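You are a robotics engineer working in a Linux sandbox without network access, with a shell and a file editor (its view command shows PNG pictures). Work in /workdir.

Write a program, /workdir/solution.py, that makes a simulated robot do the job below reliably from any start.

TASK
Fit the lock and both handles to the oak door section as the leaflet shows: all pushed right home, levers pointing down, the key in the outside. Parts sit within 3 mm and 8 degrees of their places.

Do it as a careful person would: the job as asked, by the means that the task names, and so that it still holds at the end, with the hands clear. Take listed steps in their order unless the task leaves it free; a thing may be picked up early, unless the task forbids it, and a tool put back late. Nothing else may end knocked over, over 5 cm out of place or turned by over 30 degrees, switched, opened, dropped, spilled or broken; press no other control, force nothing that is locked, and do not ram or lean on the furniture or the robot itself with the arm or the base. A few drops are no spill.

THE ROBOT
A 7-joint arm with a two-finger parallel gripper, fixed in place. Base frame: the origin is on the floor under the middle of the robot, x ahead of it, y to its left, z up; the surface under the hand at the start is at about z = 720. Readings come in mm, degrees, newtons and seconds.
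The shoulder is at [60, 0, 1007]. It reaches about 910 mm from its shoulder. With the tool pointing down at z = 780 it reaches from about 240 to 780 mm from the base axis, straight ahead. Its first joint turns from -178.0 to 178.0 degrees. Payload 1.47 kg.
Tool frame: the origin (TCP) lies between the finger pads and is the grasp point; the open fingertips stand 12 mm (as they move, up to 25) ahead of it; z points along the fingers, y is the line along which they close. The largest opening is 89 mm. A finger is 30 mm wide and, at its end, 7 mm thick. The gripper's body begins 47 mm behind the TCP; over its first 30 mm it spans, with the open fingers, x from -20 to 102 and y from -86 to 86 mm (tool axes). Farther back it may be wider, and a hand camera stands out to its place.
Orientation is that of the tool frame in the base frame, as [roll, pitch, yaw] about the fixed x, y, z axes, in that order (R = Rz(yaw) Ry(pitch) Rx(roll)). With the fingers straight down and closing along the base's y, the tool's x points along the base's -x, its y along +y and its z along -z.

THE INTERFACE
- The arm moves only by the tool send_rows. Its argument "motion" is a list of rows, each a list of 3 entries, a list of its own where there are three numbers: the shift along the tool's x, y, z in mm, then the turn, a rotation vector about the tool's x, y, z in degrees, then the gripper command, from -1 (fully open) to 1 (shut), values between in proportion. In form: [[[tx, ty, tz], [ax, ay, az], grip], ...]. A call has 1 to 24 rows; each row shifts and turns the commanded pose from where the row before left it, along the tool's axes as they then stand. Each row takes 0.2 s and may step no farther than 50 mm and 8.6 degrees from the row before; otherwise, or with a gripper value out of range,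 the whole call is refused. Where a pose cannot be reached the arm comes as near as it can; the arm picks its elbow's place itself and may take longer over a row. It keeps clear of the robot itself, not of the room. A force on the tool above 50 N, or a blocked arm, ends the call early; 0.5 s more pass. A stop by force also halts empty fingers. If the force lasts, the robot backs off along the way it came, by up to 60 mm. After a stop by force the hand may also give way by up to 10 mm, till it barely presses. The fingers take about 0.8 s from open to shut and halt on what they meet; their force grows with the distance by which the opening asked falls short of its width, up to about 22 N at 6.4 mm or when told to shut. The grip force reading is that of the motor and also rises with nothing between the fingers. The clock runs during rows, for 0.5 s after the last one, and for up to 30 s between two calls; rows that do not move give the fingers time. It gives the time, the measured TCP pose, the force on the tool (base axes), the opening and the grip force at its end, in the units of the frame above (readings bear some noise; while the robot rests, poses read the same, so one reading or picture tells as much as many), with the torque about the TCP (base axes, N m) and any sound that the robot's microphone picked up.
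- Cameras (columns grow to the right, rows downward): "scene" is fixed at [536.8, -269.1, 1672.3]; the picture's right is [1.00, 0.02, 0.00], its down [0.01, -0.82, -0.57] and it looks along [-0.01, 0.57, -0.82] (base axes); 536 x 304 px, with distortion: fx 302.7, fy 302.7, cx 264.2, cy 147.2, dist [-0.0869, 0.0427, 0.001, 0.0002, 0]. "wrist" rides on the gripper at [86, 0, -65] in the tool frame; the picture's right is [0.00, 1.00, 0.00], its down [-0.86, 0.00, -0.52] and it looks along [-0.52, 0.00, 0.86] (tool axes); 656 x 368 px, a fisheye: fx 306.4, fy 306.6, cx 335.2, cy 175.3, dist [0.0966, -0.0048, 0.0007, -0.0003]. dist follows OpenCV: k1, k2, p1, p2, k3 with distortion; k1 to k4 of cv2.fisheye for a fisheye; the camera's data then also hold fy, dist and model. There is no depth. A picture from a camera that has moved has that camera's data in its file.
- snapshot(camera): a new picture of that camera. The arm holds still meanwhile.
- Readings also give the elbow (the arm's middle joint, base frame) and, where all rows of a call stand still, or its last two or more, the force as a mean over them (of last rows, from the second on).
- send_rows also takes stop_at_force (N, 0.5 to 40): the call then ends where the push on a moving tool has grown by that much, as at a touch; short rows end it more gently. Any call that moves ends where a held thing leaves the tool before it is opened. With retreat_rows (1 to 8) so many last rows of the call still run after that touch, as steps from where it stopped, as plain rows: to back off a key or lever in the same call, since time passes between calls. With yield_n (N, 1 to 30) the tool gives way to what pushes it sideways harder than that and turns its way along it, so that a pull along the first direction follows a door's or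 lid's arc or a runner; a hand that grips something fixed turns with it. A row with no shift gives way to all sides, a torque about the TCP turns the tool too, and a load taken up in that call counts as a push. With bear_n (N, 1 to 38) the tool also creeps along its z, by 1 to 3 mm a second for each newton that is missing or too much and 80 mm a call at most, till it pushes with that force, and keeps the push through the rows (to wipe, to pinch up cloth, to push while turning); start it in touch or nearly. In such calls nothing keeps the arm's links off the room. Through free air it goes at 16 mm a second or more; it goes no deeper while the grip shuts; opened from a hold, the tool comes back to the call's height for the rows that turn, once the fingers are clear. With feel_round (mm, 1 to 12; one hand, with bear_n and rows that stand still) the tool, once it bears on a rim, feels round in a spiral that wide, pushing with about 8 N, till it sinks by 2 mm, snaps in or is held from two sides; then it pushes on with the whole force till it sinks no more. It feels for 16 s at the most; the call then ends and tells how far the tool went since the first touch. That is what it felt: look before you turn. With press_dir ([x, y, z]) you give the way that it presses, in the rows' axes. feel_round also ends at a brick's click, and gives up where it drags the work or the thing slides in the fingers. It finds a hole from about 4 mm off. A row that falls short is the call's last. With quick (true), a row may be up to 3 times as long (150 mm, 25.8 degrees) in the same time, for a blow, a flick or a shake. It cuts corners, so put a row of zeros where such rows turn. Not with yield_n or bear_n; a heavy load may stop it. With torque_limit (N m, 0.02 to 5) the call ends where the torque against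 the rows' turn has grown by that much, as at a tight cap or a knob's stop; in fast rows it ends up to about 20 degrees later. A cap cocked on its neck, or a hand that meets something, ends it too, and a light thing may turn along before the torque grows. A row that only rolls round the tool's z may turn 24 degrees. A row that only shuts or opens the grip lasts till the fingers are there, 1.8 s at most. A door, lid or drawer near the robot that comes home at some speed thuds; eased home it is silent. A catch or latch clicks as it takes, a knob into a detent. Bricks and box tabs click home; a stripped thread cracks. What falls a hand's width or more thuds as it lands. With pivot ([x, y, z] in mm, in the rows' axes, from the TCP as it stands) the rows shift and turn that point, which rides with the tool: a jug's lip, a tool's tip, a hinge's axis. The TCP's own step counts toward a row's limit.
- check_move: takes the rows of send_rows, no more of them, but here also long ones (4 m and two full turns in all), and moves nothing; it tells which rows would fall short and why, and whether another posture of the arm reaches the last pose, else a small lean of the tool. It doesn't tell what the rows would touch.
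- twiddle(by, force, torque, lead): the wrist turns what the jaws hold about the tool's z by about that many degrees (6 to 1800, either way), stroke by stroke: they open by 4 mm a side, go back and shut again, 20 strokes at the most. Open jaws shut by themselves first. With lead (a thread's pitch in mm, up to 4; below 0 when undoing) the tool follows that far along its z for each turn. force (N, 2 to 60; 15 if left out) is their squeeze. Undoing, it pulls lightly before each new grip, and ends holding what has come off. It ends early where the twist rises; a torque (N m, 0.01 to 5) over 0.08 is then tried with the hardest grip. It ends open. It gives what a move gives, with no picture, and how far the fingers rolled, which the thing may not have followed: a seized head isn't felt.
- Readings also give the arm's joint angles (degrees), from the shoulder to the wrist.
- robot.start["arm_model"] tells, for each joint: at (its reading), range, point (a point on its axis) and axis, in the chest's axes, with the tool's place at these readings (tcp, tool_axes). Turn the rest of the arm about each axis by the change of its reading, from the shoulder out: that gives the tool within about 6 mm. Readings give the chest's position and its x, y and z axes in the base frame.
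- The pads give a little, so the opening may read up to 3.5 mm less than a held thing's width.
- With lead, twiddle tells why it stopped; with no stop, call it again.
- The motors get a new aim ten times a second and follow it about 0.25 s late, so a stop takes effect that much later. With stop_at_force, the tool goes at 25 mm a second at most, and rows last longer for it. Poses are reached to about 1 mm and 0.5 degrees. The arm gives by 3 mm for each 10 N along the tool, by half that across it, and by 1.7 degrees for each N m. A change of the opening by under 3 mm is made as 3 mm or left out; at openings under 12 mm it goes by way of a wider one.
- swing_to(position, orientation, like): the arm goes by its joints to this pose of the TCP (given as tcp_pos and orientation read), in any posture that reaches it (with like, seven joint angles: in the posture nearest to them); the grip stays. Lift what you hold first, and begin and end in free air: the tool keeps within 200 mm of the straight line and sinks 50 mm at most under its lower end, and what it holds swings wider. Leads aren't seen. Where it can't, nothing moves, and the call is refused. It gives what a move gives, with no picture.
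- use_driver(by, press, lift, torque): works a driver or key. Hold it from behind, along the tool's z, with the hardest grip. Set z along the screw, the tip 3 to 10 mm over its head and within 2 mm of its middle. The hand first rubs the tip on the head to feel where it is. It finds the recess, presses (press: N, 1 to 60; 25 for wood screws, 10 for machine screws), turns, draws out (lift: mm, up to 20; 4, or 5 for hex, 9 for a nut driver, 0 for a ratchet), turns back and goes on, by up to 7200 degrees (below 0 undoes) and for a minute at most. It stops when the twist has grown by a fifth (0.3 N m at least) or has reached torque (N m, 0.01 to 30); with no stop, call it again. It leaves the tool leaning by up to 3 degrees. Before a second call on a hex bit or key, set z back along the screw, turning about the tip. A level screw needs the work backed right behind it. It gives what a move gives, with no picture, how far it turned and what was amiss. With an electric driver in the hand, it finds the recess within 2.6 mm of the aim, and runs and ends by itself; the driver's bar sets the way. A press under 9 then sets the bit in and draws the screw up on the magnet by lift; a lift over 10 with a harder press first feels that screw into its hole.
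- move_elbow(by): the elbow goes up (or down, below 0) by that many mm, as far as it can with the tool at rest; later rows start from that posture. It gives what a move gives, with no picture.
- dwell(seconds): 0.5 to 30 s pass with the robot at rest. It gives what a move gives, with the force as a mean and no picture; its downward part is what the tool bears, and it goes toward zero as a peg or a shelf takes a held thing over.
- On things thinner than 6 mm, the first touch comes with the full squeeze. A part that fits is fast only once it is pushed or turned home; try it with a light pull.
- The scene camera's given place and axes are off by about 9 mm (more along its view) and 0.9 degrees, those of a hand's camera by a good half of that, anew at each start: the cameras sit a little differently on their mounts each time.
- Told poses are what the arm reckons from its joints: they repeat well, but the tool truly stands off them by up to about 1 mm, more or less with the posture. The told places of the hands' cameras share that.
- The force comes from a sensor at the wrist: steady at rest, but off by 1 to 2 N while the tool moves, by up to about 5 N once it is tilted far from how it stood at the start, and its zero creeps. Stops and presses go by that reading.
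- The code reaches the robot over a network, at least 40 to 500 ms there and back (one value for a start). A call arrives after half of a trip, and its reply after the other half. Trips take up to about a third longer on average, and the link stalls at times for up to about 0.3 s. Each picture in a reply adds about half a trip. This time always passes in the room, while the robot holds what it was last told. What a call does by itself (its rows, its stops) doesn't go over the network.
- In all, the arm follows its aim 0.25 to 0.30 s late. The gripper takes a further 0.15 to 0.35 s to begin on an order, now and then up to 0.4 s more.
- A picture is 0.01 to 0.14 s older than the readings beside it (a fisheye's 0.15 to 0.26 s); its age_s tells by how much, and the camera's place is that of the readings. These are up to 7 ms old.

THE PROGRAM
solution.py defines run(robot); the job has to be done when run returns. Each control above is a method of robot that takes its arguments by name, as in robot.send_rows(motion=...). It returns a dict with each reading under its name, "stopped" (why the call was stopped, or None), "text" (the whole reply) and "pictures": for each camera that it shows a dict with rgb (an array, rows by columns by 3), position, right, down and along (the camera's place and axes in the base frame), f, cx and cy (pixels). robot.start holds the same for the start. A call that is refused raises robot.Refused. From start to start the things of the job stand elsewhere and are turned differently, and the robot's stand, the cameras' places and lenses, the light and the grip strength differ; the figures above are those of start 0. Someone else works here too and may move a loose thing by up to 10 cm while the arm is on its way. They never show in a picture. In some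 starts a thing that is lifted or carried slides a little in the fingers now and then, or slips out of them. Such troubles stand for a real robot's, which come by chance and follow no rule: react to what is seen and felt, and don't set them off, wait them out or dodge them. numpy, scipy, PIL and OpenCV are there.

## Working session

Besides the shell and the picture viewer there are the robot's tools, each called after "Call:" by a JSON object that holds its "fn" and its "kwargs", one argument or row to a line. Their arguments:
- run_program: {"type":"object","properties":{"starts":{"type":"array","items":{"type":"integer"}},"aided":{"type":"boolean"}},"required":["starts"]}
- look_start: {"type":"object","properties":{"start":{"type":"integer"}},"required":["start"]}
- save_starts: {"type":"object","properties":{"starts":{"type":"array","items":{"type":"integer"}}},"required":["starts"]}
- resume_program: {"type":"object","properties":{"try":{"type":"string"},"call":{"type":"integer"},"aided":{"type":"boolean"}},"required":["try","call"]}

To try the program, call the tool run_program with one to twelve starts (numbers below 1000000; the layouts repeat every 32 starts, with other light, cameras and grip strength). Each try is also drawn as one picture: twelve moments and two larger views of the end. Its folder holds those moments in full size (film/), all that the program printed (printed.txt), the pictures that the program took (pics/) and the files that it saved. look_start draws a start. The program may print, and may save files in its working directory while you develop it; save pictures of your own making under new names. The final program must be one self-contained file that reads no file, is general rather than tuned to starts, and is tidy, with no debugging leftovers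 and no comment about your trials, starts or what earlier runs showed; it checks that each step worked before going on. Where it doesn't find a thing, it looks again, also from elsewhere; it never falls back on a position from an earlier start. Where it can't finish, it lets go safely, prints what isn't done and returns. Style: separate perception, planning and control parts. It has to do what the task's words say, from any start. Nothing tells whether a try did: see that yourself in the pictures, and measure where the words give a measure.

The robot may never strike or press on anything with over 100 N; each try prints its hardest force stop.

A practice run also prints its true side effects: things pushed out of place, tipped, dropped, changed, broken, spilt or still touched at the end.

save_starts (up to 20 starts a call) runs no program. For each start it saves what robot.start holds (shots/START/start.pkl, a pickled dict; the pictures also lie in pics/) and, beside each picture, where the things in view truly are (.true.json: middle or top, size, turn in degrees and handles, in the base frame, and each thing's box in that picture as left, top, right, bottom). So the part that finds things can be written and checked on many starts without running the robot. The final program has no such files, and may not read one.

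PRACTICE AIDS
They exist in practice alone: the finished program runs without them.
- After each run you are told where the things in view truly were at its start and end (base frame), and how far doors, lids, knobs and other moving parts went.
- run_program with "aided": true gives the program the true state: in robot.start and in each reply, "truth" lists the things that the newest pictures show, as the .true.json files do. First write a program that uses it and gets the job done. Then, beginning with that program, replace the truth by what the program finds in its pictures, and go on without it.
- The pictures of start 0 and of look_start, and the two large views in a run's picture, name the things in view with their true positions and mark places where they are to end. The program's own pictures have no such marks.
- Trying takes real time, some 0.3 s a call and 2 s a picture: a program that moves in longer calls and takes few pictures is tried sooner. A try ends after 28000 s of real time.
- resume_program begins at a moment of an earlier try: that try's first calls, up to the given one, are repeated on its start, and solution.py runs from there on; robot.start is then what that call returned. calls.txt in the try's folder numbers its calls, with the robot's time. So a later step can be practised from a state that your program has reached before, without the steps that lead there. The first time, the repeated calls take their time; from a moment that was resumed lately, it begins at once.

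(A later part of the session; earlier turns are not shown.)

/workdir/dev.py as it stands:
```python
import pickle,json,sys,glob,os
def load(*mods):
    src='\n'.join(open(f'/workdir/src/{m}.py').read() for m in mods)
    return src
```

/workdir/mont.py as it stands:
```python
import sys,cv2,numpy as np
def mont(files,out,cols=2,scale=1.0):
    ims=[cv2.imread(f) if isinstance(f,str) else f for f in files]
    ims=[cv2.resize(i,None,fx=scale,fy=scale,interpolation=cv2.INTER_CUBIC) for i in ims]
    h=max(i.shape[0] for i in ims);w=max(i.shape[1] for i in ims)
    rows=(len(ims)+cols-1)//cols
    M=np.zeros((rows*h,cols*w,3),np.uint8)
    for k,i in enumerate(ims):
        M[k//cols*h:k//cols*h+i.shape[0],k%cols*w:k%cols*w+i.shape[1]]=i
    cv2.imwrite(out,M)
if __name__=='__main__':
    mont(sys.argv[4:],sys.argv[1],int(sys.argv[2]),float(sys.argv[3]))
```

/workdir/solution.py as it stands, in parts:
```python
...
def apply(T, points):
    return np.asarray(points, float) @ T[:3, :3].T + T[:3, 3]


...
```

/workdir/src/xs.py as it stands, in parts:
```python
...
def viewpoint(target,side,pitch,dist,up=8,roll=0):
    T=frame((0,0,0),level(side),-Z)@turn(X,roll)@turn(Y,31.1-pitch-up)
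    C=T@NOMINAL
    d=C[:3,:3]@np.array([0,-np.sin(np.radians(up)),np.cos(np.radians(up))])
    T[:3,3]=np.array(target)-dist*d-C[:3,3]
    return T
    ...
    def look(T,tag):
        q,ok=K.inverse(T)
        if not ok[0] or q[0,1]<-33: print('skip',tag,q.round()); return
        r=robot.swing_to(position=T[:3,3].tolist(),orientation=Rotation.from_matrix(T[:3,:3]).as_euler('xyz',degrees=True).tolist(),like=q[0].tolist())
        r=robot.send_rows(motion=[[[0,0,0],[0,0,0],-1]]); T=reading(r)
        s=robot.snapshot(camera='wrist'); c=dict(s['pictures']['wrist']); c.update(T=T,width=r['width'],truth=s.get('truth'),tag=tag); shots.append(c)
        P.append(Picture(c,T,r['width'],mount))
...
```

```bash
cd /workdir && cat src/cam.py src/fit.py
```

```text
# =============================================================================
# Perception: pictures, and fitting shapes to the edges in them
# =============================================================================

EDGE_WAYS = 8                       # edges are sorted into so many directions
BORDER = 100                        # blank pixels round the maps of edges


class Mount:
    """Where the hand camera sits in the tool frame; fits correct it."""

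    def __init__(self, T):
        self.T = T


class Picture:
    """A picture of the hand camera, with the tool's pose and opening at that moment."""

    def __init__(self, data, tool, opening, mount):
        self.rgb, self.tool, self.mount, self.maps = data["rgb"], tool, mount, {}
        self.fingers = Thing(fingers_shape(round(opening)), tool)
        self.focal, self.centre = np.array([data["f"], data["fy"]]), np.array([data["cx"], data["cy"]])
        self.distortion = np.r_[np.array(data["dist"], float)[::-1], 1]
        self.size = np.array(self.rgb.shape[1::-1])
        opponent = np.array([[0.33, 0.34, 0.33], [0.8, -0.8, 0], [0.45, 0.45, -0.9]], np.float32)
        tones = self.rgb.astype(np.float32) @ opponent.T
        self.tones = cv2.GaussianBlur(tones * np.float32(140 / np.percentile(tones[..., 0], 75)), (0, 0), 0.6)

    @property
    def camera(self):
        return self.tool @ self.mount.T

    @property
    def eye(self):
        return self.camera[:3, 3]

    def pixels(self, local):
        """Pixels of points that are given in the camera's frame."""
        off_axis = np.hypot(local[..., 0], local[..., 1]) + 1e-9
        angle = np.arctan2(off_axis, local[..., 2])
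        radius = angle * np.polyval(self.distortion, angle * angle)
        return local[..., :2] * (radius / off_axis)[..., None] * self.focal + self.centre

    def project(self, points):
        return self.pixels(apply(inv(self.camera), points))

    def sample(self, pixels):
        pixels = np.asarray(pixels, np.float32)
        return cv2.remap(self.tones, pixels[..., 0], pixels[..., 1], cv2.INTER_LINEAR, borderMode=cv2.BORDER_REPLICATE)

    def visible(self, points, things):
        """Which points are in the picture, with neither the fingers nor one of the things before them."""
        pixels = self.project(points)
        seen = np.all((pixels >= 3) & (pixels <= self.size - 4), -1)
        for thing in [self.fingers, *things]:
            local, index = inv(thing.T), np.flatnonzero(seen)
            if len(index):
                seen[index] = ~thing.shape.hides(apply(local, self.eye), apply(local, points[index]))
        return seen

    def evidence(self, scale):
        """Maps, shrunk by scale: of edges in each direction, and of how ill each kind of colour suits."""
        if scale not in self.maps:
            tones = cv2.resize(self.tones, None, fx=1 / scale, fy=1 / scale, interpolation=cv2.INTER_AREA)
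            gx, gy = (cv2.Scharr(tones, -1, *way, scale=1 / 16) for way in ((1, 0), (0, 1)))
            doubled = ((gy + -1j * gx) ** 2).sum(2) / (np.abs(tones[..., 0]) / 120 + 0.15)
            strength = np.abs(doubled) / (np.abs(doubled) + 14.0 ** 2)
            layers = [strength * np.cos(np.angle(doubled) - 2 * np.pi * k / EDGE_WAYS).clip(0) ** 2 for k in range(EDGE_WAYS)]
            layers = np.array([cv2.GaussianBlur(cv2.dilate(layer, np.ones((3, 3))), (0, 0), 0.8) for layer in layers])
            layers = np.r_[layers - 0.8 * layers.mean(0), -2 * np.moveaxis(colour_misfit(tones), -1, 0)]
            free = np.ones(tones.shape[:2], np.uint8)
            for solid in self.fingers.shape.solids:
                outline = self.project(apply(self.tool, solid.outline)) / scale
                cv2.fillConvexPoly(free, cv2.convexHull(outline.astype(np.int32)), 0)
            layers = (60 * layers * cv2.erode(free, np.ones((7, 7)))).astype(np.int8)
            self.maps[scale] = np.pad(layers, ((0, 0), (BORDER, BORDER), (BORDER, BORDER)))
        return self.maps[scale]


def colour_misfit(tones):
    """From 0 to 1, how ill these tones suit GREY, YELLOW and RED."""
    red, yellow = (tones[..., k] / (tones[..., 0] + 15) for k in (1, 2))
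    return np.stack([(yellow - 0.25) / 0.2, (0.3 - yellow) / 0.15, (0.45 - red) / 0.2], -1).clip(0, 1)


class Edges:
    """A thing's visible edge points in one picture, each with the steps in tone across it."""

    def __init__(self, picture, thing, others, reach):
        self.picture, self.thing = picture, thing
        points, tangents = thing.shape.edges(apply(inv(thing.T), picture.eye))
        seen = picture.visible(apply(thing.T, points), [thing] + others)
        pixels = picture.project(apply(thing.T, points))
        along = picture.project(apply(thing.T, points + tangents)) - pixels
        seen &= np.linalg.norm(along, axis=1) > 0.15
        self.index = np.flatnonzero(seen)
        self.points, self.origin, along = points[seen], pixels[seen], unit(along[seen])
        self.normals = along @ np.array([[0.0, 1], [-1, 0]])
        self.offsets, self.strengths = np.zeros((2, len(self.points), 4))
        if len(self.points):
            self.find_steps(along, reach)

    def find_steps(self, along, reach):
        across = np.arange(-reach - 1.5, reach + 1.6, 0.5)
        lines = self.origin[:, None] + across[:, None] * self.normals[:, None]
        profile = sum(self.picture.sample(lines + k * along[:, None]) for k in (-1.3, 0, 1.3)) / 3
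        step = np.linalg.norm(profile[:, 2:] - profile[:, :-2], axis=2) / np.sqrt(np.abs(profile[:, 1:-1, 0]) / 120 + 0.15)
        before, at, after = step[:, :-2], step[:, 1:-1], step[:, 2:]
        peaks = np.where((at > before) & (at >= after) & (at > 3.0), at, 0)
        place = across[2:-2] + 0.25 * (before - after) / np.minimum(before - 2 * at + after, -1e-6)
        best = np.argsort(-peaks, 1)[:, :4]
        self.offsets = np.take_along_axis(place, best, 1).clip(-reach - 1, reach + 1)
        self.strengths = np.take_along_axis(peaks, best, 1)

    def misses(self, spread):
        """Each point's way in pixels to its likeliest step, and the trust in that step."""
        moved = np.sum((self.picture.project(apply(self.thing.T, self.points)) - self.origin) * self.normals, 1)
        ways = self.offsets - moved[:, None]
        trust = self.strengths ** 2 / (self.strengths ** 2 + 8.0 ** 2) * np.exp(-0.5 * (ways / spread) ** 2)
        best = np.argmax(trust * self.strengths ** 0.5, 1)[:, None]
        return np.take_along_axis(ways, best, 1)[:, 0], np.take_along_axis(trust, best, 1)[:, 0]

    def slopes(self):
        """How the points move across their edges with a twist of the thing, and of the camera."""
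        to_camera = inv(self.picture.camera) @ self.thing.T
        local = apply(to_camera, self.points)
        rate = np.sum((self.picture.pixels(local[:, None] + 0.01 * np.eye(3)) - self.picture.pixels(local)[:, None])
                      * self.normals[:, None], 2) / 0.01
        own = rate @ to_camera[:3, :3]
        return np.c_[own, np.radians(np.cross(self.points, own))], -np.c_[rate, np.radians(np.cross(local, rate))]
def fit(things, pictures, others=(), give=(10,) * 6, reaches=(8, 4, 2.5), mount_give=(1e-4,) * 6):
    """Move the things until their edges lie on those in the pictures.

    give tells how far they may be from where they are now: six spreads along and about their
    own axes. With mount_give, the camera's place on the hand is corrected as well.
    """
    moving = [*things, pictures[0].mount]
    begun = [item.T for item in moving]
    stiffness = 1 / np.r_[np.tile(give, len(things)), mount_give] ** 2.0
    for reach in reaches:
        found = [(k, Edges(picture, thing, [t for t in (*things, *others) if t is not thing], reach))
                 for picture in pictures for k, thing in enumerate(things)]
        found = [(k, edges) for k, edges in found if len(edges.points)]
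        for spread in np.geomspace(0.7 * reach, max(0.25 * reach, 0.6), 4):
            drift = np.concatenate([untwist(inv(T) @ item.T) for T, item in zip(begun, moving)])
            H, g = np.diag(stiffness), -stiffness * drift
            for k, edges in found:
                ways, trust = edges.misses(spread)
                J = np.concatenate(edges.slopes(), 1)
                slots = np.r_[6 * k:6 * k + 6, -6:0]
                weight = trust / max(0.7, 0.5 * spread) ** 2
                H[np.ix_(slots, slots)] += J.T @ (J * weight[:, None])
                g[slots] += J.T @ (weight * ways)
            for item, step in zip(moving, np.linalg.solve(H, g).reshape(-1, 6)):
                item.T = item.T @ twist(step)


def support(thing, pictures, others=()):
    """From 0 to 1, how well the pictures bear the thing out, by its edges and its colour."""
    others = [other for other in others if other is not thing]
    trust, misfit = [], [np.zeros(1)]
    core = apply(thing.T, thing.shape.core)
    for picture in pictures:
        trust.append(Edges(picture, thing, others, 2).misses(1.0)[1])
        tones = picture.sample(picture.project(core)[None])[0]
        misfit.append(colour_misfit(tones)[picture.visible(core, others), thing.shape.colour])
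    trust = np.concatenate(trust)
    return trust.sum() / (len(trust) + 20) * (1 - 0.6 * np.concatenate(misfit).mean())


def best_pictures(points, pictures, others, count):
    """For each point, the pictures that show it best: near, and not at their rim."""
    costs = []
    for picture in pictures:
        off_centre = np.abs(picture.project(points) / picture.size - 0.5).max(1)
        cost = np.linalg.norm(points - picture.eye, axis=1) * (1 + 8 * (off_centre - 0.4).clip(0))
        costs.append(np.where(picture.visible(points, others), cost, np.inf))
    return [[pictures[k] for k in np.argsort(cost)[:count] if cost[k] < 800] for cost in np.transpose(costs)]


def match(shape, poses, spot, moves, picture):
    """How well the shape matches the picture, for each move away from spot and each of the poses there."""
    centres = spot + poses[:, :3, :3] @ shape.centre + poses[:, :3, 3]
    middle = centres.mean(0)
    views = np.argmax(np.einsum("nji,nj->ni", poses[:, :3, :3], picture.eye - centres) @ VIEW_DIRECTIONS.T, 1)
    points, tangents = np.stack([shape.template(view) for view in views], 1) @ poses[:, :3, :3].transpose(0, 2, 1)
    core = shape.core @ poses[:, :3, :3].transpose(0, 2, 1)
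    points = np.concatenate([points, core], 1) + spot + poses[:, None, :3, 3]
    pixels = picture.project(points)
    along = picture.project(points[:, :tangents.shape[1]] + tangents) - pixels[:, :tangents.shape[1]]
    layer = np.round(np.arctan2(along[..., 1], along[..., 0]) / np.pi * EDGE_WAYS).astype(int) % EDGE_WAYS
    layer = np.c_[layer, np.full(core.shape[:2], EDGE_WAYS + shape.colour)]
    scale = int(np.clip(round(search_step(shape) * picture.focal[0] / np.linalg.norm(middle - picture.eye) / 2.4), 1, 5))
    maps = picture.evidence(scale)
    cell = np.clip(np.round((pixels + 0.5) / scale - 0.5).astype(int) + BORDER, 0, np.array(maps.shape[:0:-1]) - 1)
    index = np.ravel_multi_index((layer, cell[..., 1], cell[..., 0]), maps.shape)
    steps = np.round((picture.project(middle + moves) - picture.project(middle)) / scale).astype(int) @ (1, maps.shape[2])
    return np.array([maps.take(index + step, mode="clip").sum(1) for step in steps]) / (60 * tangents.shape[1])


def search_step(shape):
    return np.clip(shape.radius / 12, 3.75, 15)


def search(shape, poses, spots, pictures, others, count):
    """The likeliest poses of the shape, each one of the given poses moved to within CELL / 2 of a spot."""
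    steps = round(CELL / search_step(shape))
    moves = np.array([(a, b, 0) for a, b in itertools.product(((np.arange(steps) + 0.5) / steps - 0.5) * CELL, repeat=2)])
    height = np.mean(poses[:, 2, :3] @ shape.centre + poses[:, 2, 3])
    found = []
    for spot, views in zip(spots, best_pictures(spots + height * Z, pictures, others, 4)):
        if views:
            scores = sum(match(shape, poses, spot, moves, picture) for picture in views) / (len(views) + 0.5)
            for k in np.argsort(-scores.max(0))[:count]:
                found.append((scores[:, k].max(), shift(spot + moves[scores[:, k].argmax()]) @ poses[k]))
    chosen = []
    for score, T in sorted(found, key=lambda entry: -entry[0])[:40 * count]:
        if len(chosen) < count and not any(alike(shape, T, other) for _, other in chosen):
            chosen.append((score, T))
    return chosen


def alike(shape, A, B):
    """Whether a fit from either pose would end at the same one."""
    distance = np.linalg.norm(apply(A, shape.centre) - apply(B, shape.centre))
    return distance < 3 * search_step(shape) and np.trace(A[:3, :3].T @ B[:3, :3]) > 1 + 2 * np.cos(np.radians(20))


CELL = 60.0


def resting(shape, attitudes, step, span=360):
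    """Poses of the shape at rest on z = 0 with its centre over the origin, turned round in steps."""
    poses = []
    for attitude in attitudes:
        centre = apply(attitude, shape.centre)
        grounded = shift(-centre[0], -centre[1], -apply(attitude, shape.outline)[:, 2].min()) @ attitude
        poses += [turn(Z, angle) @ grounded for angle in np.arange(0, span, step)]
    return np.array(poses)


def spots_round(centre, radius):
    steps = np.arange(-(radius // CELL), radius // CELL + 1) * CELL
    return np.array([centre + (a, b, 0) for a, b in itertools.product(steps, steps) if np.hypot(a, b) <= radius])
```

```bash
cd /workdir && cat src/kin.py src/xs.py lab.py show.py
```

```text
class Kinematics:
    """The arm's joint chain, worked for many postures at once."""

    def __init__(self, start):
        model, chest = start["arm_model"], np.array(start["chest position"], float)
        self.zero = np.array(model["at"], float)
        self.low, self.high = np.array(model["range"], float).T
        self.points = chest + np.array(model["point"], float)
        self.axes = unit(model["axis"])
        axes = np.array(model["tool_axes"], float)
        self.tool = frame(chest + np.array(model["tcp"], float), axes[0], axes[2])
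        self.shoulder = self.points[0]

    def forward(self, q):
        """Tool poses, and each joint's point and axis, for postures q (n x 7)."""
        angles = np.radians(np.atleast_2d(q) - self.zero)
        R, t = np.tile(np.eye(3), (len(angles), 1, 1)), np.zeros((len(angles), 3))
        points, axes = [], []
        for point, axis, angle in zip(self.points, self.axes, angles.T):
            points.append(R @ point + t)
            axes.append(R @ axis)
            K = np.cross(np.eye(3), axis)
            R = R @ (np.eye(3) + np.sin(angle)[:, None, None] * K + (1 - np.cos(angle))[:, None, None] * (K @ K))
            t = points[-1] - R @ point
        T = np.tile(np.eye(4), (len(angles), 1, 1))
        T[:, :3, :3], T[:, :3, 3] = R @ self.tool[:3, :3], R @ self.tool[:3, 3] + t
        return T, np.stack(points, 1), np.stack(axes, 1)

    def seed(self, T):
        """Elbow-up postures that face the poses T."""
        wrist = T[:, :3, 3] - 247 * T[:, :3, 2] - self.shoulder
        q = np.tile([0.0, 20, 0, 75, 0, 75, 0], (len(T), 1))
        q[:, 0] = np.degrees(np.arctan2(wrist[:, 1], wrist[:, 0]))
        base = self.forward(q)[0]
        swing = Rotation.from_matrix(base[:, :3, :3].transpose(0, 2, 1) @ T[:, :3, :3]).as_quat()
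        q[:, 6] = np.clip(wrap(2 * np.degrees(np.arctan2(swing[:, 2], swing[:, 3]))), -165, 165)
        return q

    def inverse(self, T, q=None, rounds=40):
        """Postures for the poses T with the elbow kept up, and whether each pose is reached."""
        T = np.asarray(T).reshape(-1, 4, 4)
        q = self.seed(T) if q is None else np.array(np.broadcast_to(q, (len(T), 7)))
        for _ in range(rounds):
            now, points, axes = self.forward(q)
            miss = np.c_[(T[:, :3, 3] - now[:, :3, 3]) / 300,
                         Rotation.from_matrix(T[:, :3, :3] @ now[:, :3, :3].transpose(0, 2, 1)).as_rotvec()]
            J = np.concatenate([np.cross(axes, now[:, None, :3, 3] - points) / 300, axes], 2).transpose(0, 2, 1)
            pull = np.zeros_like(q)
            pull[:, 2] = -0.3 * np.radians(q[:, 2])
            rest = miss - (J @ pull[:, :, None])[:, :, 0]
            step = pull + (J.transpose(0, 2, 1) @ np.linalg.solve(J @ J.transpose(0, 2, 1) + 4e-4 * np.eye(6),
                                                                 rest[:, :, None]))[:, :, 0]
            step *= np.minimum(1, 0.35 / np.abs(step).max(1, keepdims=True).clip(1e-9))
            q = np.clip(q + np.degrees(step), self.low + 3, self.high - 3)
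        return q, (np.linalg.norm(miss[:, :3], axis=1) < 0.004) & (np.linalg.norm(miss[:, 3:], axis=1) < 0.005)
import pickle
NOMINAL=twist([86.2,0,-64.3,-24.38,-24.35,87.6])
def reading(r): return pose(Rotation.from_euler('xyz',r['orientation'],degrees=True).as_matrix(),r['tcp_pos'])
def viewpoint(target,side,pitch,dist,up=8,roll=0):
    T=frame((0,0,0),level(side),-Z)@turn(X,roll)@turn(Y,31.1-pitch-up)
    C=T@NOMINAL
    d=C[:3,:3]@np.array([0,-np.sin(np.radians(up)),np.cos(np.radians(up))])
    T[:3,3]=np.array(target)-dist*d-C[:3,3]
    return T
def run(robot):
    np.set_printoptions(suppress=True,linewidth=150)
    K=Kinematics(robot.start); shots=[]; P=[]; mount=Mount(NOMINAL.copy())
    def look(T,tag):
        q,ok=K.inverse(T)
        if not ok[0] or q[0,1]<-33: print('skip',tag,q.round()); return
        r=robot.swing_to(position=T[:3,3].tolist(),orientation=Rotation.from_matrix(T[:3,:3]).as_euler('xyz',degrees=True).tolist(),like=q[0].tolist())
        r=robot.send_rows(motion=[[[0,0,0],[0,0,0],-1]]); T=reading(r)
        s=robot.snapshot(camera='wrist'); c=dict(s['pictures']['wrist']); c.update(T=T,width=r['width'],truth=s.get('truth'),tag=tag); shots.append(c)
        P.append(Picture(c,T,r['width'],mount))
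    base=K.shoulder*[1,1,0]+720*Z
    a0=np.clip(heading(np.array(robot.start['tcp_pos'])-base),0,50)
    for az in (a0-28,a0,a0+28): look(viewpoint(base+500*level(az),az,2,500),'find')
    door=door_shape(); spots=spots_round(base,700); spots=spots[np.linalg.norm(spots-base,axis=1)>300]
    c=[Thing(door,T) for s,T in search(door,resting(door,[np.eye(4)],7.5),spots,P,[],4)]
    for t in c: fit([t],P,reaches=(14,7,3))
    sup=[support(t,P) for t in c]; d=c[int(np.argmax(sup))]; yaw=heading(d.T[:,0]); print(np.round(sup,2),d.T[:3,3].round(),yaw)
    if abs(wrap(yaw-heading(d.T[:3,3]-base)))>90: yaw+=180; print('FLIPPED')
    D=shift(d.T[0,3],d.T[1,3],720)@turn(Z,yaw)
    for y in (-340,-120,120,340): look(viewpoint(apply(D,(-100,y,0)),yaw,16,400),'near')
    for y in (340,120,-120,-340): look(viewpoint(apply(D,(150,y,0)),yaw,-14,410),'far')
    for k in (-1,1):
        for x,side,pitch,dist in ((-20,100,25,270),(20,65,50,230)):
            look(viewpoint(apply(D,(x,k*22,140)),yaw+k*side,pitch,dist),'door')
        look(viewpoint(apply(D,(0,0,190)),yaw,0,260),'top') if k<0 else None
    pickle.dump(shots,open('shots.pkl','wb'))
from dev import *
import time
from mont import mont
MODS=['geo','shape','models','cam','fit']
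exec(load(*MODS))
np.set_printoptions(suppress=True,linewidth=170,precision=2)
NOMINAL=twist([86.2,0,-64.3,-24.38,-24.35,87.6])
def pictures(run,mount=None):
    S=pickle.load(open(f'runs/{run}/shots.pkl','rb')); m=Mount(NOMINAL.copy() if mount is None else mount)
    return [Picture(s,s['T'],s['width'],m) for s in S],S
def draw(p,things,scale=2,crop=None,others=(),label=''):
    im=cv2.resize(np.ascontiguousarray(p.rgb[:,:,::-1]),None,fx=scale,fy=scale,interpolation=cv2.INTER_CUBIC)
    for t in things:
        e=Edges(p,t,[o for o in list(things)+list(others) if o is not t],2)
        if not len(e.points): continue
        w,tr=e.misses(1.0)
        for o,k in zip(e.origin,tr):
            cv2.circle(im,tuple((((o+0.5)*scale-0.5)*16).astype(int)),16,(0,255,0) if k>0.35 else (0,0,255),-1,cv2.LINE_AA,4)
    if crop is not None: im=np.ascontiguousarray(im[int(max(0,crop[1])*scale):int(crop[3]*scale),int(max(0,crop[0])*scale):int(crop[2]*scale)])
    if label and im.size: cv2.putText(im,str(label),(4,16),0,0.55,(0,255,255),2)
    return im
def truths(S):
    seen={}
    for s in S:
        for t in s.get('truth') or []: seen[(t['name'],tuple(t['centre']))]=t
    return list(seen.values())
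import sys,pickle,cv2,numpy as np
from mont import mont
def sheet(run,idx,out,cols=2,scale=1.4,crop=None):
    S=pickle.load(open(f'runs/{run}/shots.pkl','rb'))
    ims=[]
    for i in idx:
        im=np.ascontiguousarray(S[i]['rgb'][:,:,::-1])
        if crop: im=np.ascontiguousarray(im[crop[1]:crop[3],crop[0]:crop[2]])
        im=cv2.resize(im,None,fx=scale,fy=scale,interpolation=cv2.INTER_CUBIC)
        cv2.putText(im,f"{i} {S[i].get('tag','')}",(5,18),0,0.6,(0,255,255),2); ims.append(im)
    mont(ims,out,cols,1)
if __name__=='__main__':
    a=sys.argv
    sheet(a[1],eval(a[2]),a[3],int(a[4]),float(a[5]),eval(a[6]) if len(a)>6 else None)
```

```bash
cd /workdir && python3 show.py 019_start3 "range(15)" v/a.png 4 0.75; cat dev.py mont.py src/xarm.py; cat runs/019_start3/printed.txt; tail -5 runs/019_start3/calls.txt
```

```text
import pickle,json,sys,glob,os
def load(*mods):
    src='\n'.join(open(f'/workdir/src/{m}.py').read() for m in mods)
    return src
import sys,cv2,numpy as np
def mont(files,out,cols=2,scale=1.0):
    ims=[cv2.imread(f) if isinstance(f,str) else f for f in files]
    ims=[cv2.resize(i,None,fx=scale,fy=scale,interpolation=cv2.INTER_CUBIC) for i in ims]
    h=max(i.shape[0] for i in ims);w=max(i.shape[1] for i in ims)
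    rows=(len(ims)+cols-1)//cols
    M=np.zeros((rows*h,cols*w,3),np.uint8)
    for k,i in enumerate(ims):
        M[k//cols*h:k//cols*h+i.shape[0],k%cols*w:k%cols*w+i.shape[1]]=i
    cv2.imwrite(out,M)
if __name__=='__main__':
    mont(sys.argv[4:],sys.argv[1],int(sys.argv[2]),float(sys.argv[3]))
import pickle, json
CAMERA = pose(np.c_[Y, np.cross(unit([-0.517,0,0.856]),Y), unit([-0.517,0,0.856])], (86.2,0,-64.2))
class Arm:
    def __init__(s,robot):
        s.r=robot; s.g=-1.0; s.take(robot.start); s.shots=[]; s.K=Kinematics(robot.start)
    def take(s,rep):
        s.rep=rep; s.T=pose(Rotation.from_euler('xyz',rep['orientation'],degrees=True).as_matrix(),rep['tcp_pos']); s.q=np.array(rep['joint angles'])
        s.f=np.array(rep['wrist_force']); return rep
    def rows(s,path,step=45,astep=8):
        out=[];A=s.T
        for B in path:
            d,a=gap_between(A,B); n=max(1,int(np.ceil(max(d/step,a/astep))))
            P=A
            for k in range(1,n+1):
                N=blend(A,B,k/n); t=untwist(inv(P)@N); out.append([t[:3].tolist(),t[3:].tolist(),s.g]); P=N
            A=B
        return out
    def follow(s,path,step=45,astep=8,**kw):
        rows=s.rows(path,step,astep)
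        for i in range(0,len(rows),24):
            s.take(s.r.send_rows(motion=rows[i:i+24],**kw))
            if s.rep['stopped']: print('stopped',s.rep['stopped'][:60]); break
    def go(s,T,safe=1030):
        A=s.T.copy(); A[2,3]=max(A[2,3],safe); B=T.copy(); B[2,3]=max(B[2,3],safe)
        qa,oa=s.K.inverse(A,s.q); qb,ob=s.K.inverse(B); qt,ot=s.K.inverse(T,qb)
        if not ot[0]: print('no ik',np.round(T[:3,3])); return False
        n=int(np.abs(qb-qa).max()/7)+1
        P=s.K.forward(qa+(qb-qa)*np.linspace(0,1,n+1)[:,None])[0]
        P[:,2,3]=np.maximum(P[:,2,3],safe-30)
        s.follow(list(P)+[T]); 
        if gap_between(s.T,T)[0]>1.5: s.follow([T])
        print('go',np.round(T[:3,3]),np.round(gap_between(s.T,T),1),np.round(s.q),np.round(qt[0]))
        return True
    def snap(s,tag=''):
        rep=s.r.snapshot(camera='wrist'); c=dict(rep['pictures']['wrist']); c.update(T=s.T.copy(),q=s.q,tag=tag,width=s.rep['width'],truth=rep.get('truth'),force=s.f); s.shots.append(c); return c
    def save(s): pickle.dump(s.shots,open('shots.pkl','wb'))
    def grip(s,g):
        s.g=g; s.take(s.r.send_rows(motion=[[[0,0,0],[0,0,0],g]])); print('grip',g,s.rep['width'],s.rep['finger_force'])
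def view(target,xdir,pitch,dist,up=10,roll=0):
    """tool with camera side toward heading xdir; the ray 'up' degrees above the optical axis hits target, 'pitch' from vertical"""
    tilt=pitch-31.1+up
    T=frame((0,0,0),level(xdir),-Z)@turn(X,roll)@turn(Y,-tilt)
    C=T@CAMERA
    d=C[:3,:3]@np.array([0,-np.sin(np.radians(up)),np.cos(np.radians(up))])
    T[:3,3]=np.array(target)-dist*d-C[:3,3]
    return T
def tip(w): return -31+np.sqrt(55**2-(w/2-9)**2)
def opening(w): return 1-2*w/88.8
def settle(a,T,n=4):
    for k in range(n):
        e=gap_between(a.T,T)
        if e[0]<0.35: break
        a.follow([T])
    print('  settle',k,np.round(untwist(inv(T)@a.T),2))
def push(a,d,force,ref,step=2,**kw):
    T=a.T.copy(); T[:3,3]+=d; a.follow([T],step=step,stop_at_force=force,**kw)
    print('  push',np.round(apply(inv(ref),a.T[:3,3]),1),'F',np.round(ref[:3,:3].T@a.f,1),'w',a.rep['width'],[l for l in a.rep['text'].split('\n') if 'sound' in l or 'felt' in l or 'hear' in l])
def still(a): a.take(a.r.dwell(seconds=0.5))
def up(T,h): return shift(0,0,h)@T
def arrive(a,T,back):
    """reach T by a last move of some mm"""
    a.follow([shift(back*2)@T]); a.follow([shift(back)@T]); a.follow([T]); print('  arrive',np.round(untwist(inv(T)@a.T),2))
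def hold(c,x,z,w,u=0,d=6,lean=0):
    T=frame(c,x,z)@turn(Y,lean)
    return T@shift(-u,0,-(tip(w)-d))
D=pose(position=(477.4,328.6,910.1))@turn(Z,45); v=D[:3,1]
L=pose(position=(323.6,567.8,728.6))@turn(Z,31.9)
C=pose(position=(693.3,80.2,728.6))@turn(Z,48.2)
def rep(a,tag):
    c=a.snap(tag); o=[]
    for t in c['truth']:
        p=apply(inv(D),t['centre'])
        if abs(p[2]+70)<50 and abs(p[1])<150 and t['name'] not in('sash lock','lock cylinder'): o.append(f"{t['name'][:8]} {np.round(p,1)} y{t.get('yaw')} t{t['tilt']}")
    print(tag,o)
[0.44 0.26 0.47 0.25] [466. -48. 903.] -0.37399729138217325
skip top [[-10. -43.   0. 143.   4.  57. -11.]]
41 64.1 s send_rows
42 64.5 s snapshot
43 66.9 s swing_to
44 68.0 s send_rows
45 68.4 s snapshot
```

View /workdir/v/a.png

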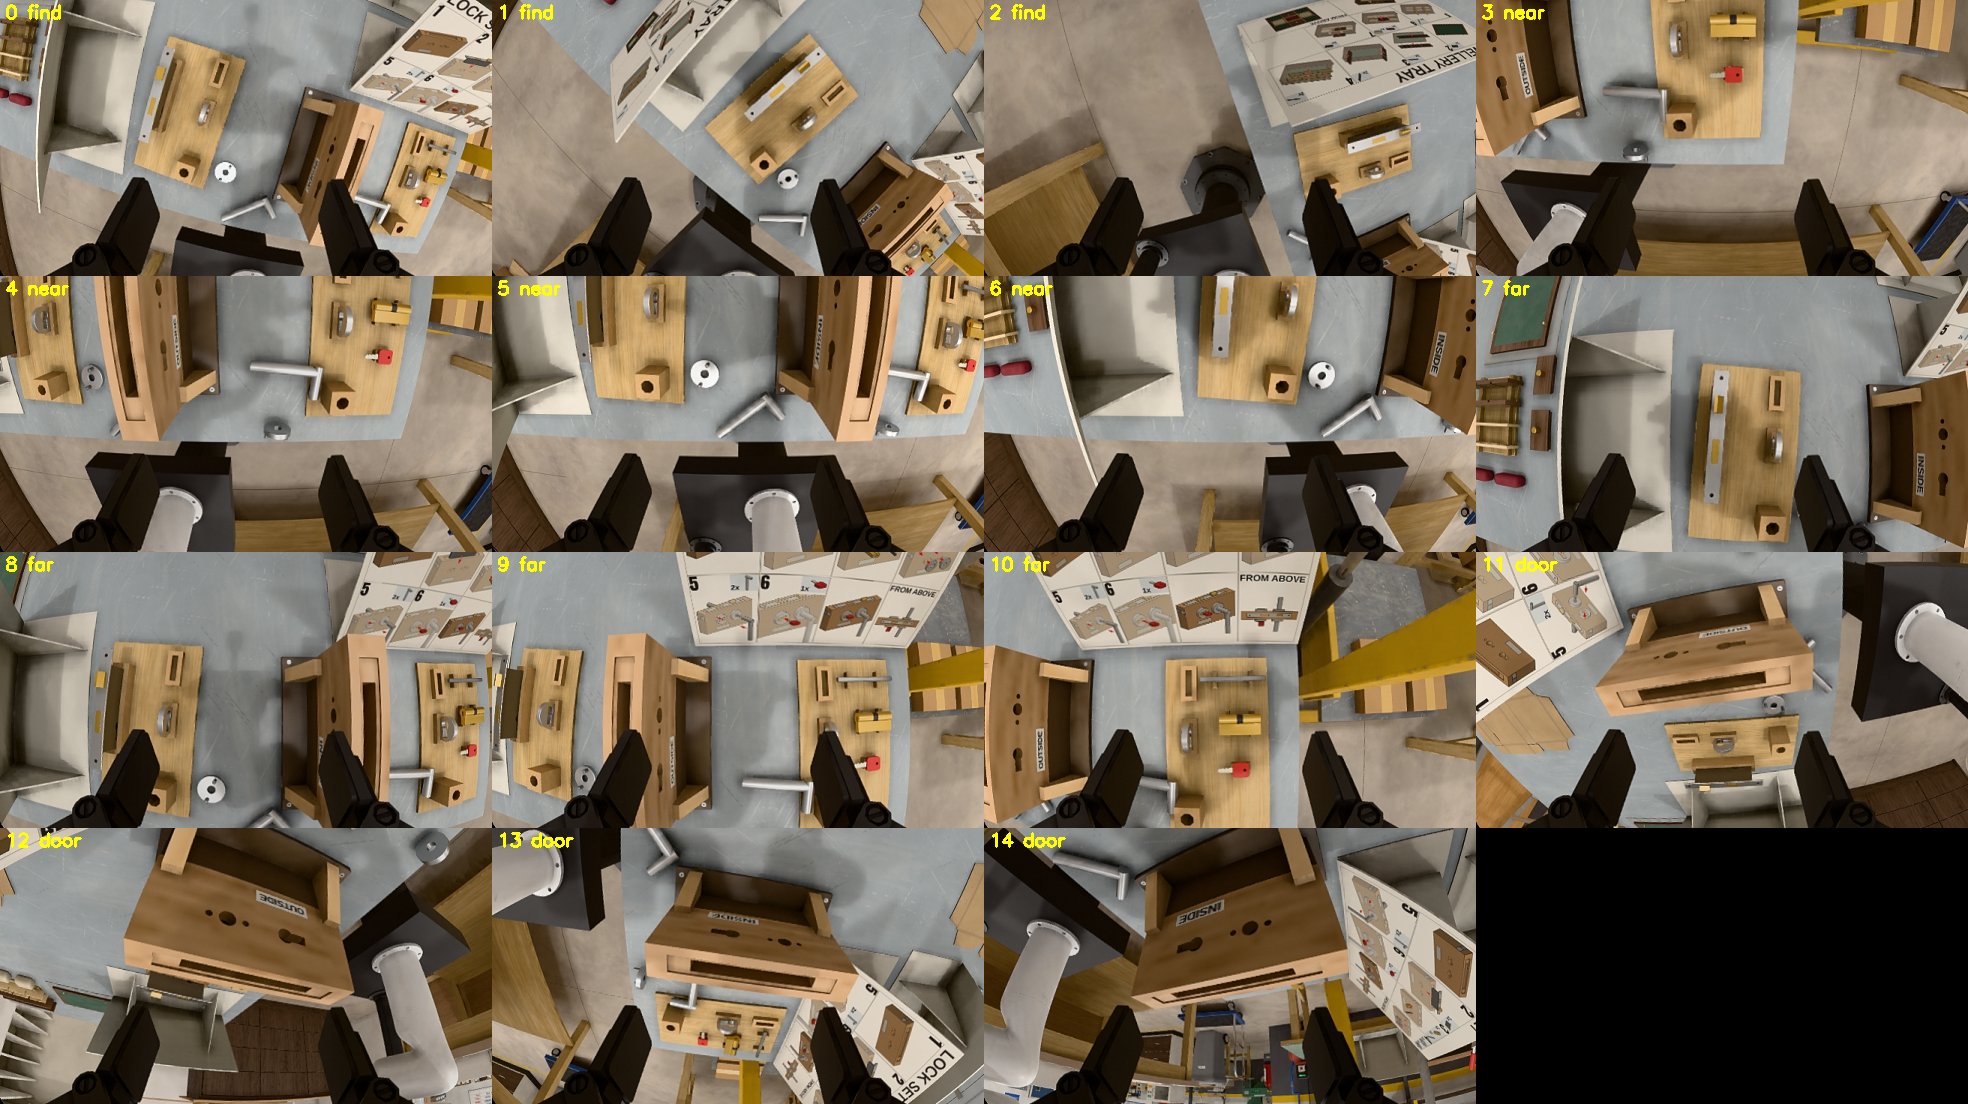

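```bash
cd /workdir && python3 - <<'E'
import pickle,json,glob,numpy as np
for s in range(32):
    st=pickle.load(open(f'shots/{s}/start.pkl','rb'))
    tr=[]
    for f in glob.glob(f'shots/{s}/pics/*.true.json'):
        j=json.load(open(f)); tr+= j if isinstance(j,list) else j.get('things',[])
    d=[t for t in tr if 'door' in t['name']]
    print(s,np.round(st['tcp_pos']),np.round(st['chest position']),d[0]['centre'] if d else None,d[0].get('yaw') if d else None)
print(tr[0]); print(sorted(set(t['name'] for t in tr)))
E
```

```text
0 [ 310.  427. 1130.] [  -0.    0. 1007.] [691.0, 36.0, 747.0] -42.0
1 [ 475.  245. 1162.] [  -0.   -0. 1007.] [486.0, 209.0, 747.0] -37.0
2 [ 280.  369. 1186.] [   0.    0. 1007.] [501.0, 200.0, 747.0] -45.0
3 [ 393.  305. 1148.] [  -0.   -0. 1007.] [413.0, -392.0, 747.0] -89.0
4 [ 354.   42. 1149.] [   0.    0. 1007.] [600.0, 188.0, 747.0] -34.0
5 [ 304.  102. 1164.] [  -0.    0. 1007.] [667.0, 113.0, 747.0] -52.0
6 [ 376.  344. 1124.] [   0.    0. 1007.] [614.0, 79.0, 747.0] -44.0
7 [ 432.  289. 1167.] [  -0.    0. 1007.] [520.0, 103.0, 747.0] -46.0
8 [ 139.  463. 1152.] [   0.    0. 1007.] [637.0, 149.0, 747.0] -47.0
9 [  75.  452. 1095.] [  -0.   -0. 1007.] [538.0, 137.0, 747.0] -43.0
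10 [ 371.  172. 1113.] [   0.   -0. 1007.] [576.0, 200.0, 747.0] -41.0
11 [ 304. -407. 1087.] [  -0.    0. 1007.] [372.0, -434.0, 747.0] -87.0
12 [ 372.  382. 1128.] [   0.   -0. 1007.] [592.0, 57.0, 747.0] -46.0
13 [ 391.    8. 1163.] [  -0.    0. 1007.] [494.0, -345.0, 747.0] -81.0
14 [ 397. -237. 1096.] [  -0.    0. 1007.] [386.0, -451.0, 747.0] -84.0
15 [ 333.  321. 1131.] [   0.    0. 1007.] [628.0, 63.0, 747.0] -47.0
16 [ 383. -158. 1091.] [  -0.    0. 1007.] [455.0, -417.0, 747.0] -90.0
17 [ 204.  396. 1132.] [   0.   -0. 1007.] [696.0, 58.0, 747.0] -44.0
18 [ 386.  -65. 1105.] [   0.    0. 1007.] [453.0, -375.0, 747.0] -85.0
19 [ 190.  309. 1109.] [   0.    0. 1007.] [701.0, 83.0, 747.0] -52.0
20 [ 342.  249. 1167.] [  -0.   -0. 1007.] [610.0, 75.0, 747.0] -45.0
21 [ 218. -341. 1142.] [  -0.    0. 1007.] [407.0, -361.0, 747.0] -88.0
22 [ 380.   92. 1089.] [   0.    0. 1007.] [661.0, 5.0, 747.0] -47.0
23 [  61.  393. 1177.] [   0.   -0. 1007.] [583.0, 137.0, 747.0] -48.0
24 [ 391.  -26. 1137.] [  -0.    0. 1007.] [593.0, 117.0, 747.0] -36.0
25 [ 386. -234. 1170.] [  -0.   -0. 1007.] [409.0, -499.0, 747.0] -88.0
26 [ 180.  421. 1134.] [   0.   -0. 1007.] [652.0, 132.0, 747.0] -45.0
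27 [ 223.  327. 1116.] [   0.   -0. 1007.] [585.0, 90.0, 747.0] -50.0
28 [   6.  391. 1189.] [  -0.   -0. 1007.] [570.0, 137.0, 747.0] -46.0
29 [ 410.  -81. 1122.] [   0.    0. 1007.] [603.0, 38.0, 747.0] -43.0
30 [ 269.  389. 1146.] [  -0.    0. 1007.] [580.0, 88.0, 747.0] -48.0
31 [ 386.   91. 1109.] [  -0.   -0. 1007.] [670.0, 105.0, 747.0] -33.0
{'name': 'sash lock', 'centre': [441.0, 715.0, 763.0], 'size': [22.0, 190.0, 86.0], 'yaw': -102.0, 'tilt': 0, 'foot_top_z': [720.0, 806.0], 'box': [619, 67, 701, 176]}
['door key', 'keyhole plate', 'lever rose', 'lock cylinder', 'sash lock', 'square spindle', 'steel lever']
```

```bash
cd /workdir && python3 - <<'E'
s=open('src/xs.py').read()
s=s.replace("for az in (a0-28,a0,a0+28)","for az in (55,25,-5)").replace("(-100,y,0)),yaw,16,400","(-70,y,0)),yaw,14,400").replace("        look(viewpoint(apply(D,(0,0,190)),yaw,0,260),'top') if k<0 else None\n","")
open('src/xs.py','w').write(s)
E
cat src/{geo,shape,models,cam,fit,kin,xs}.py > solution.py
```

```text
(no output)
```

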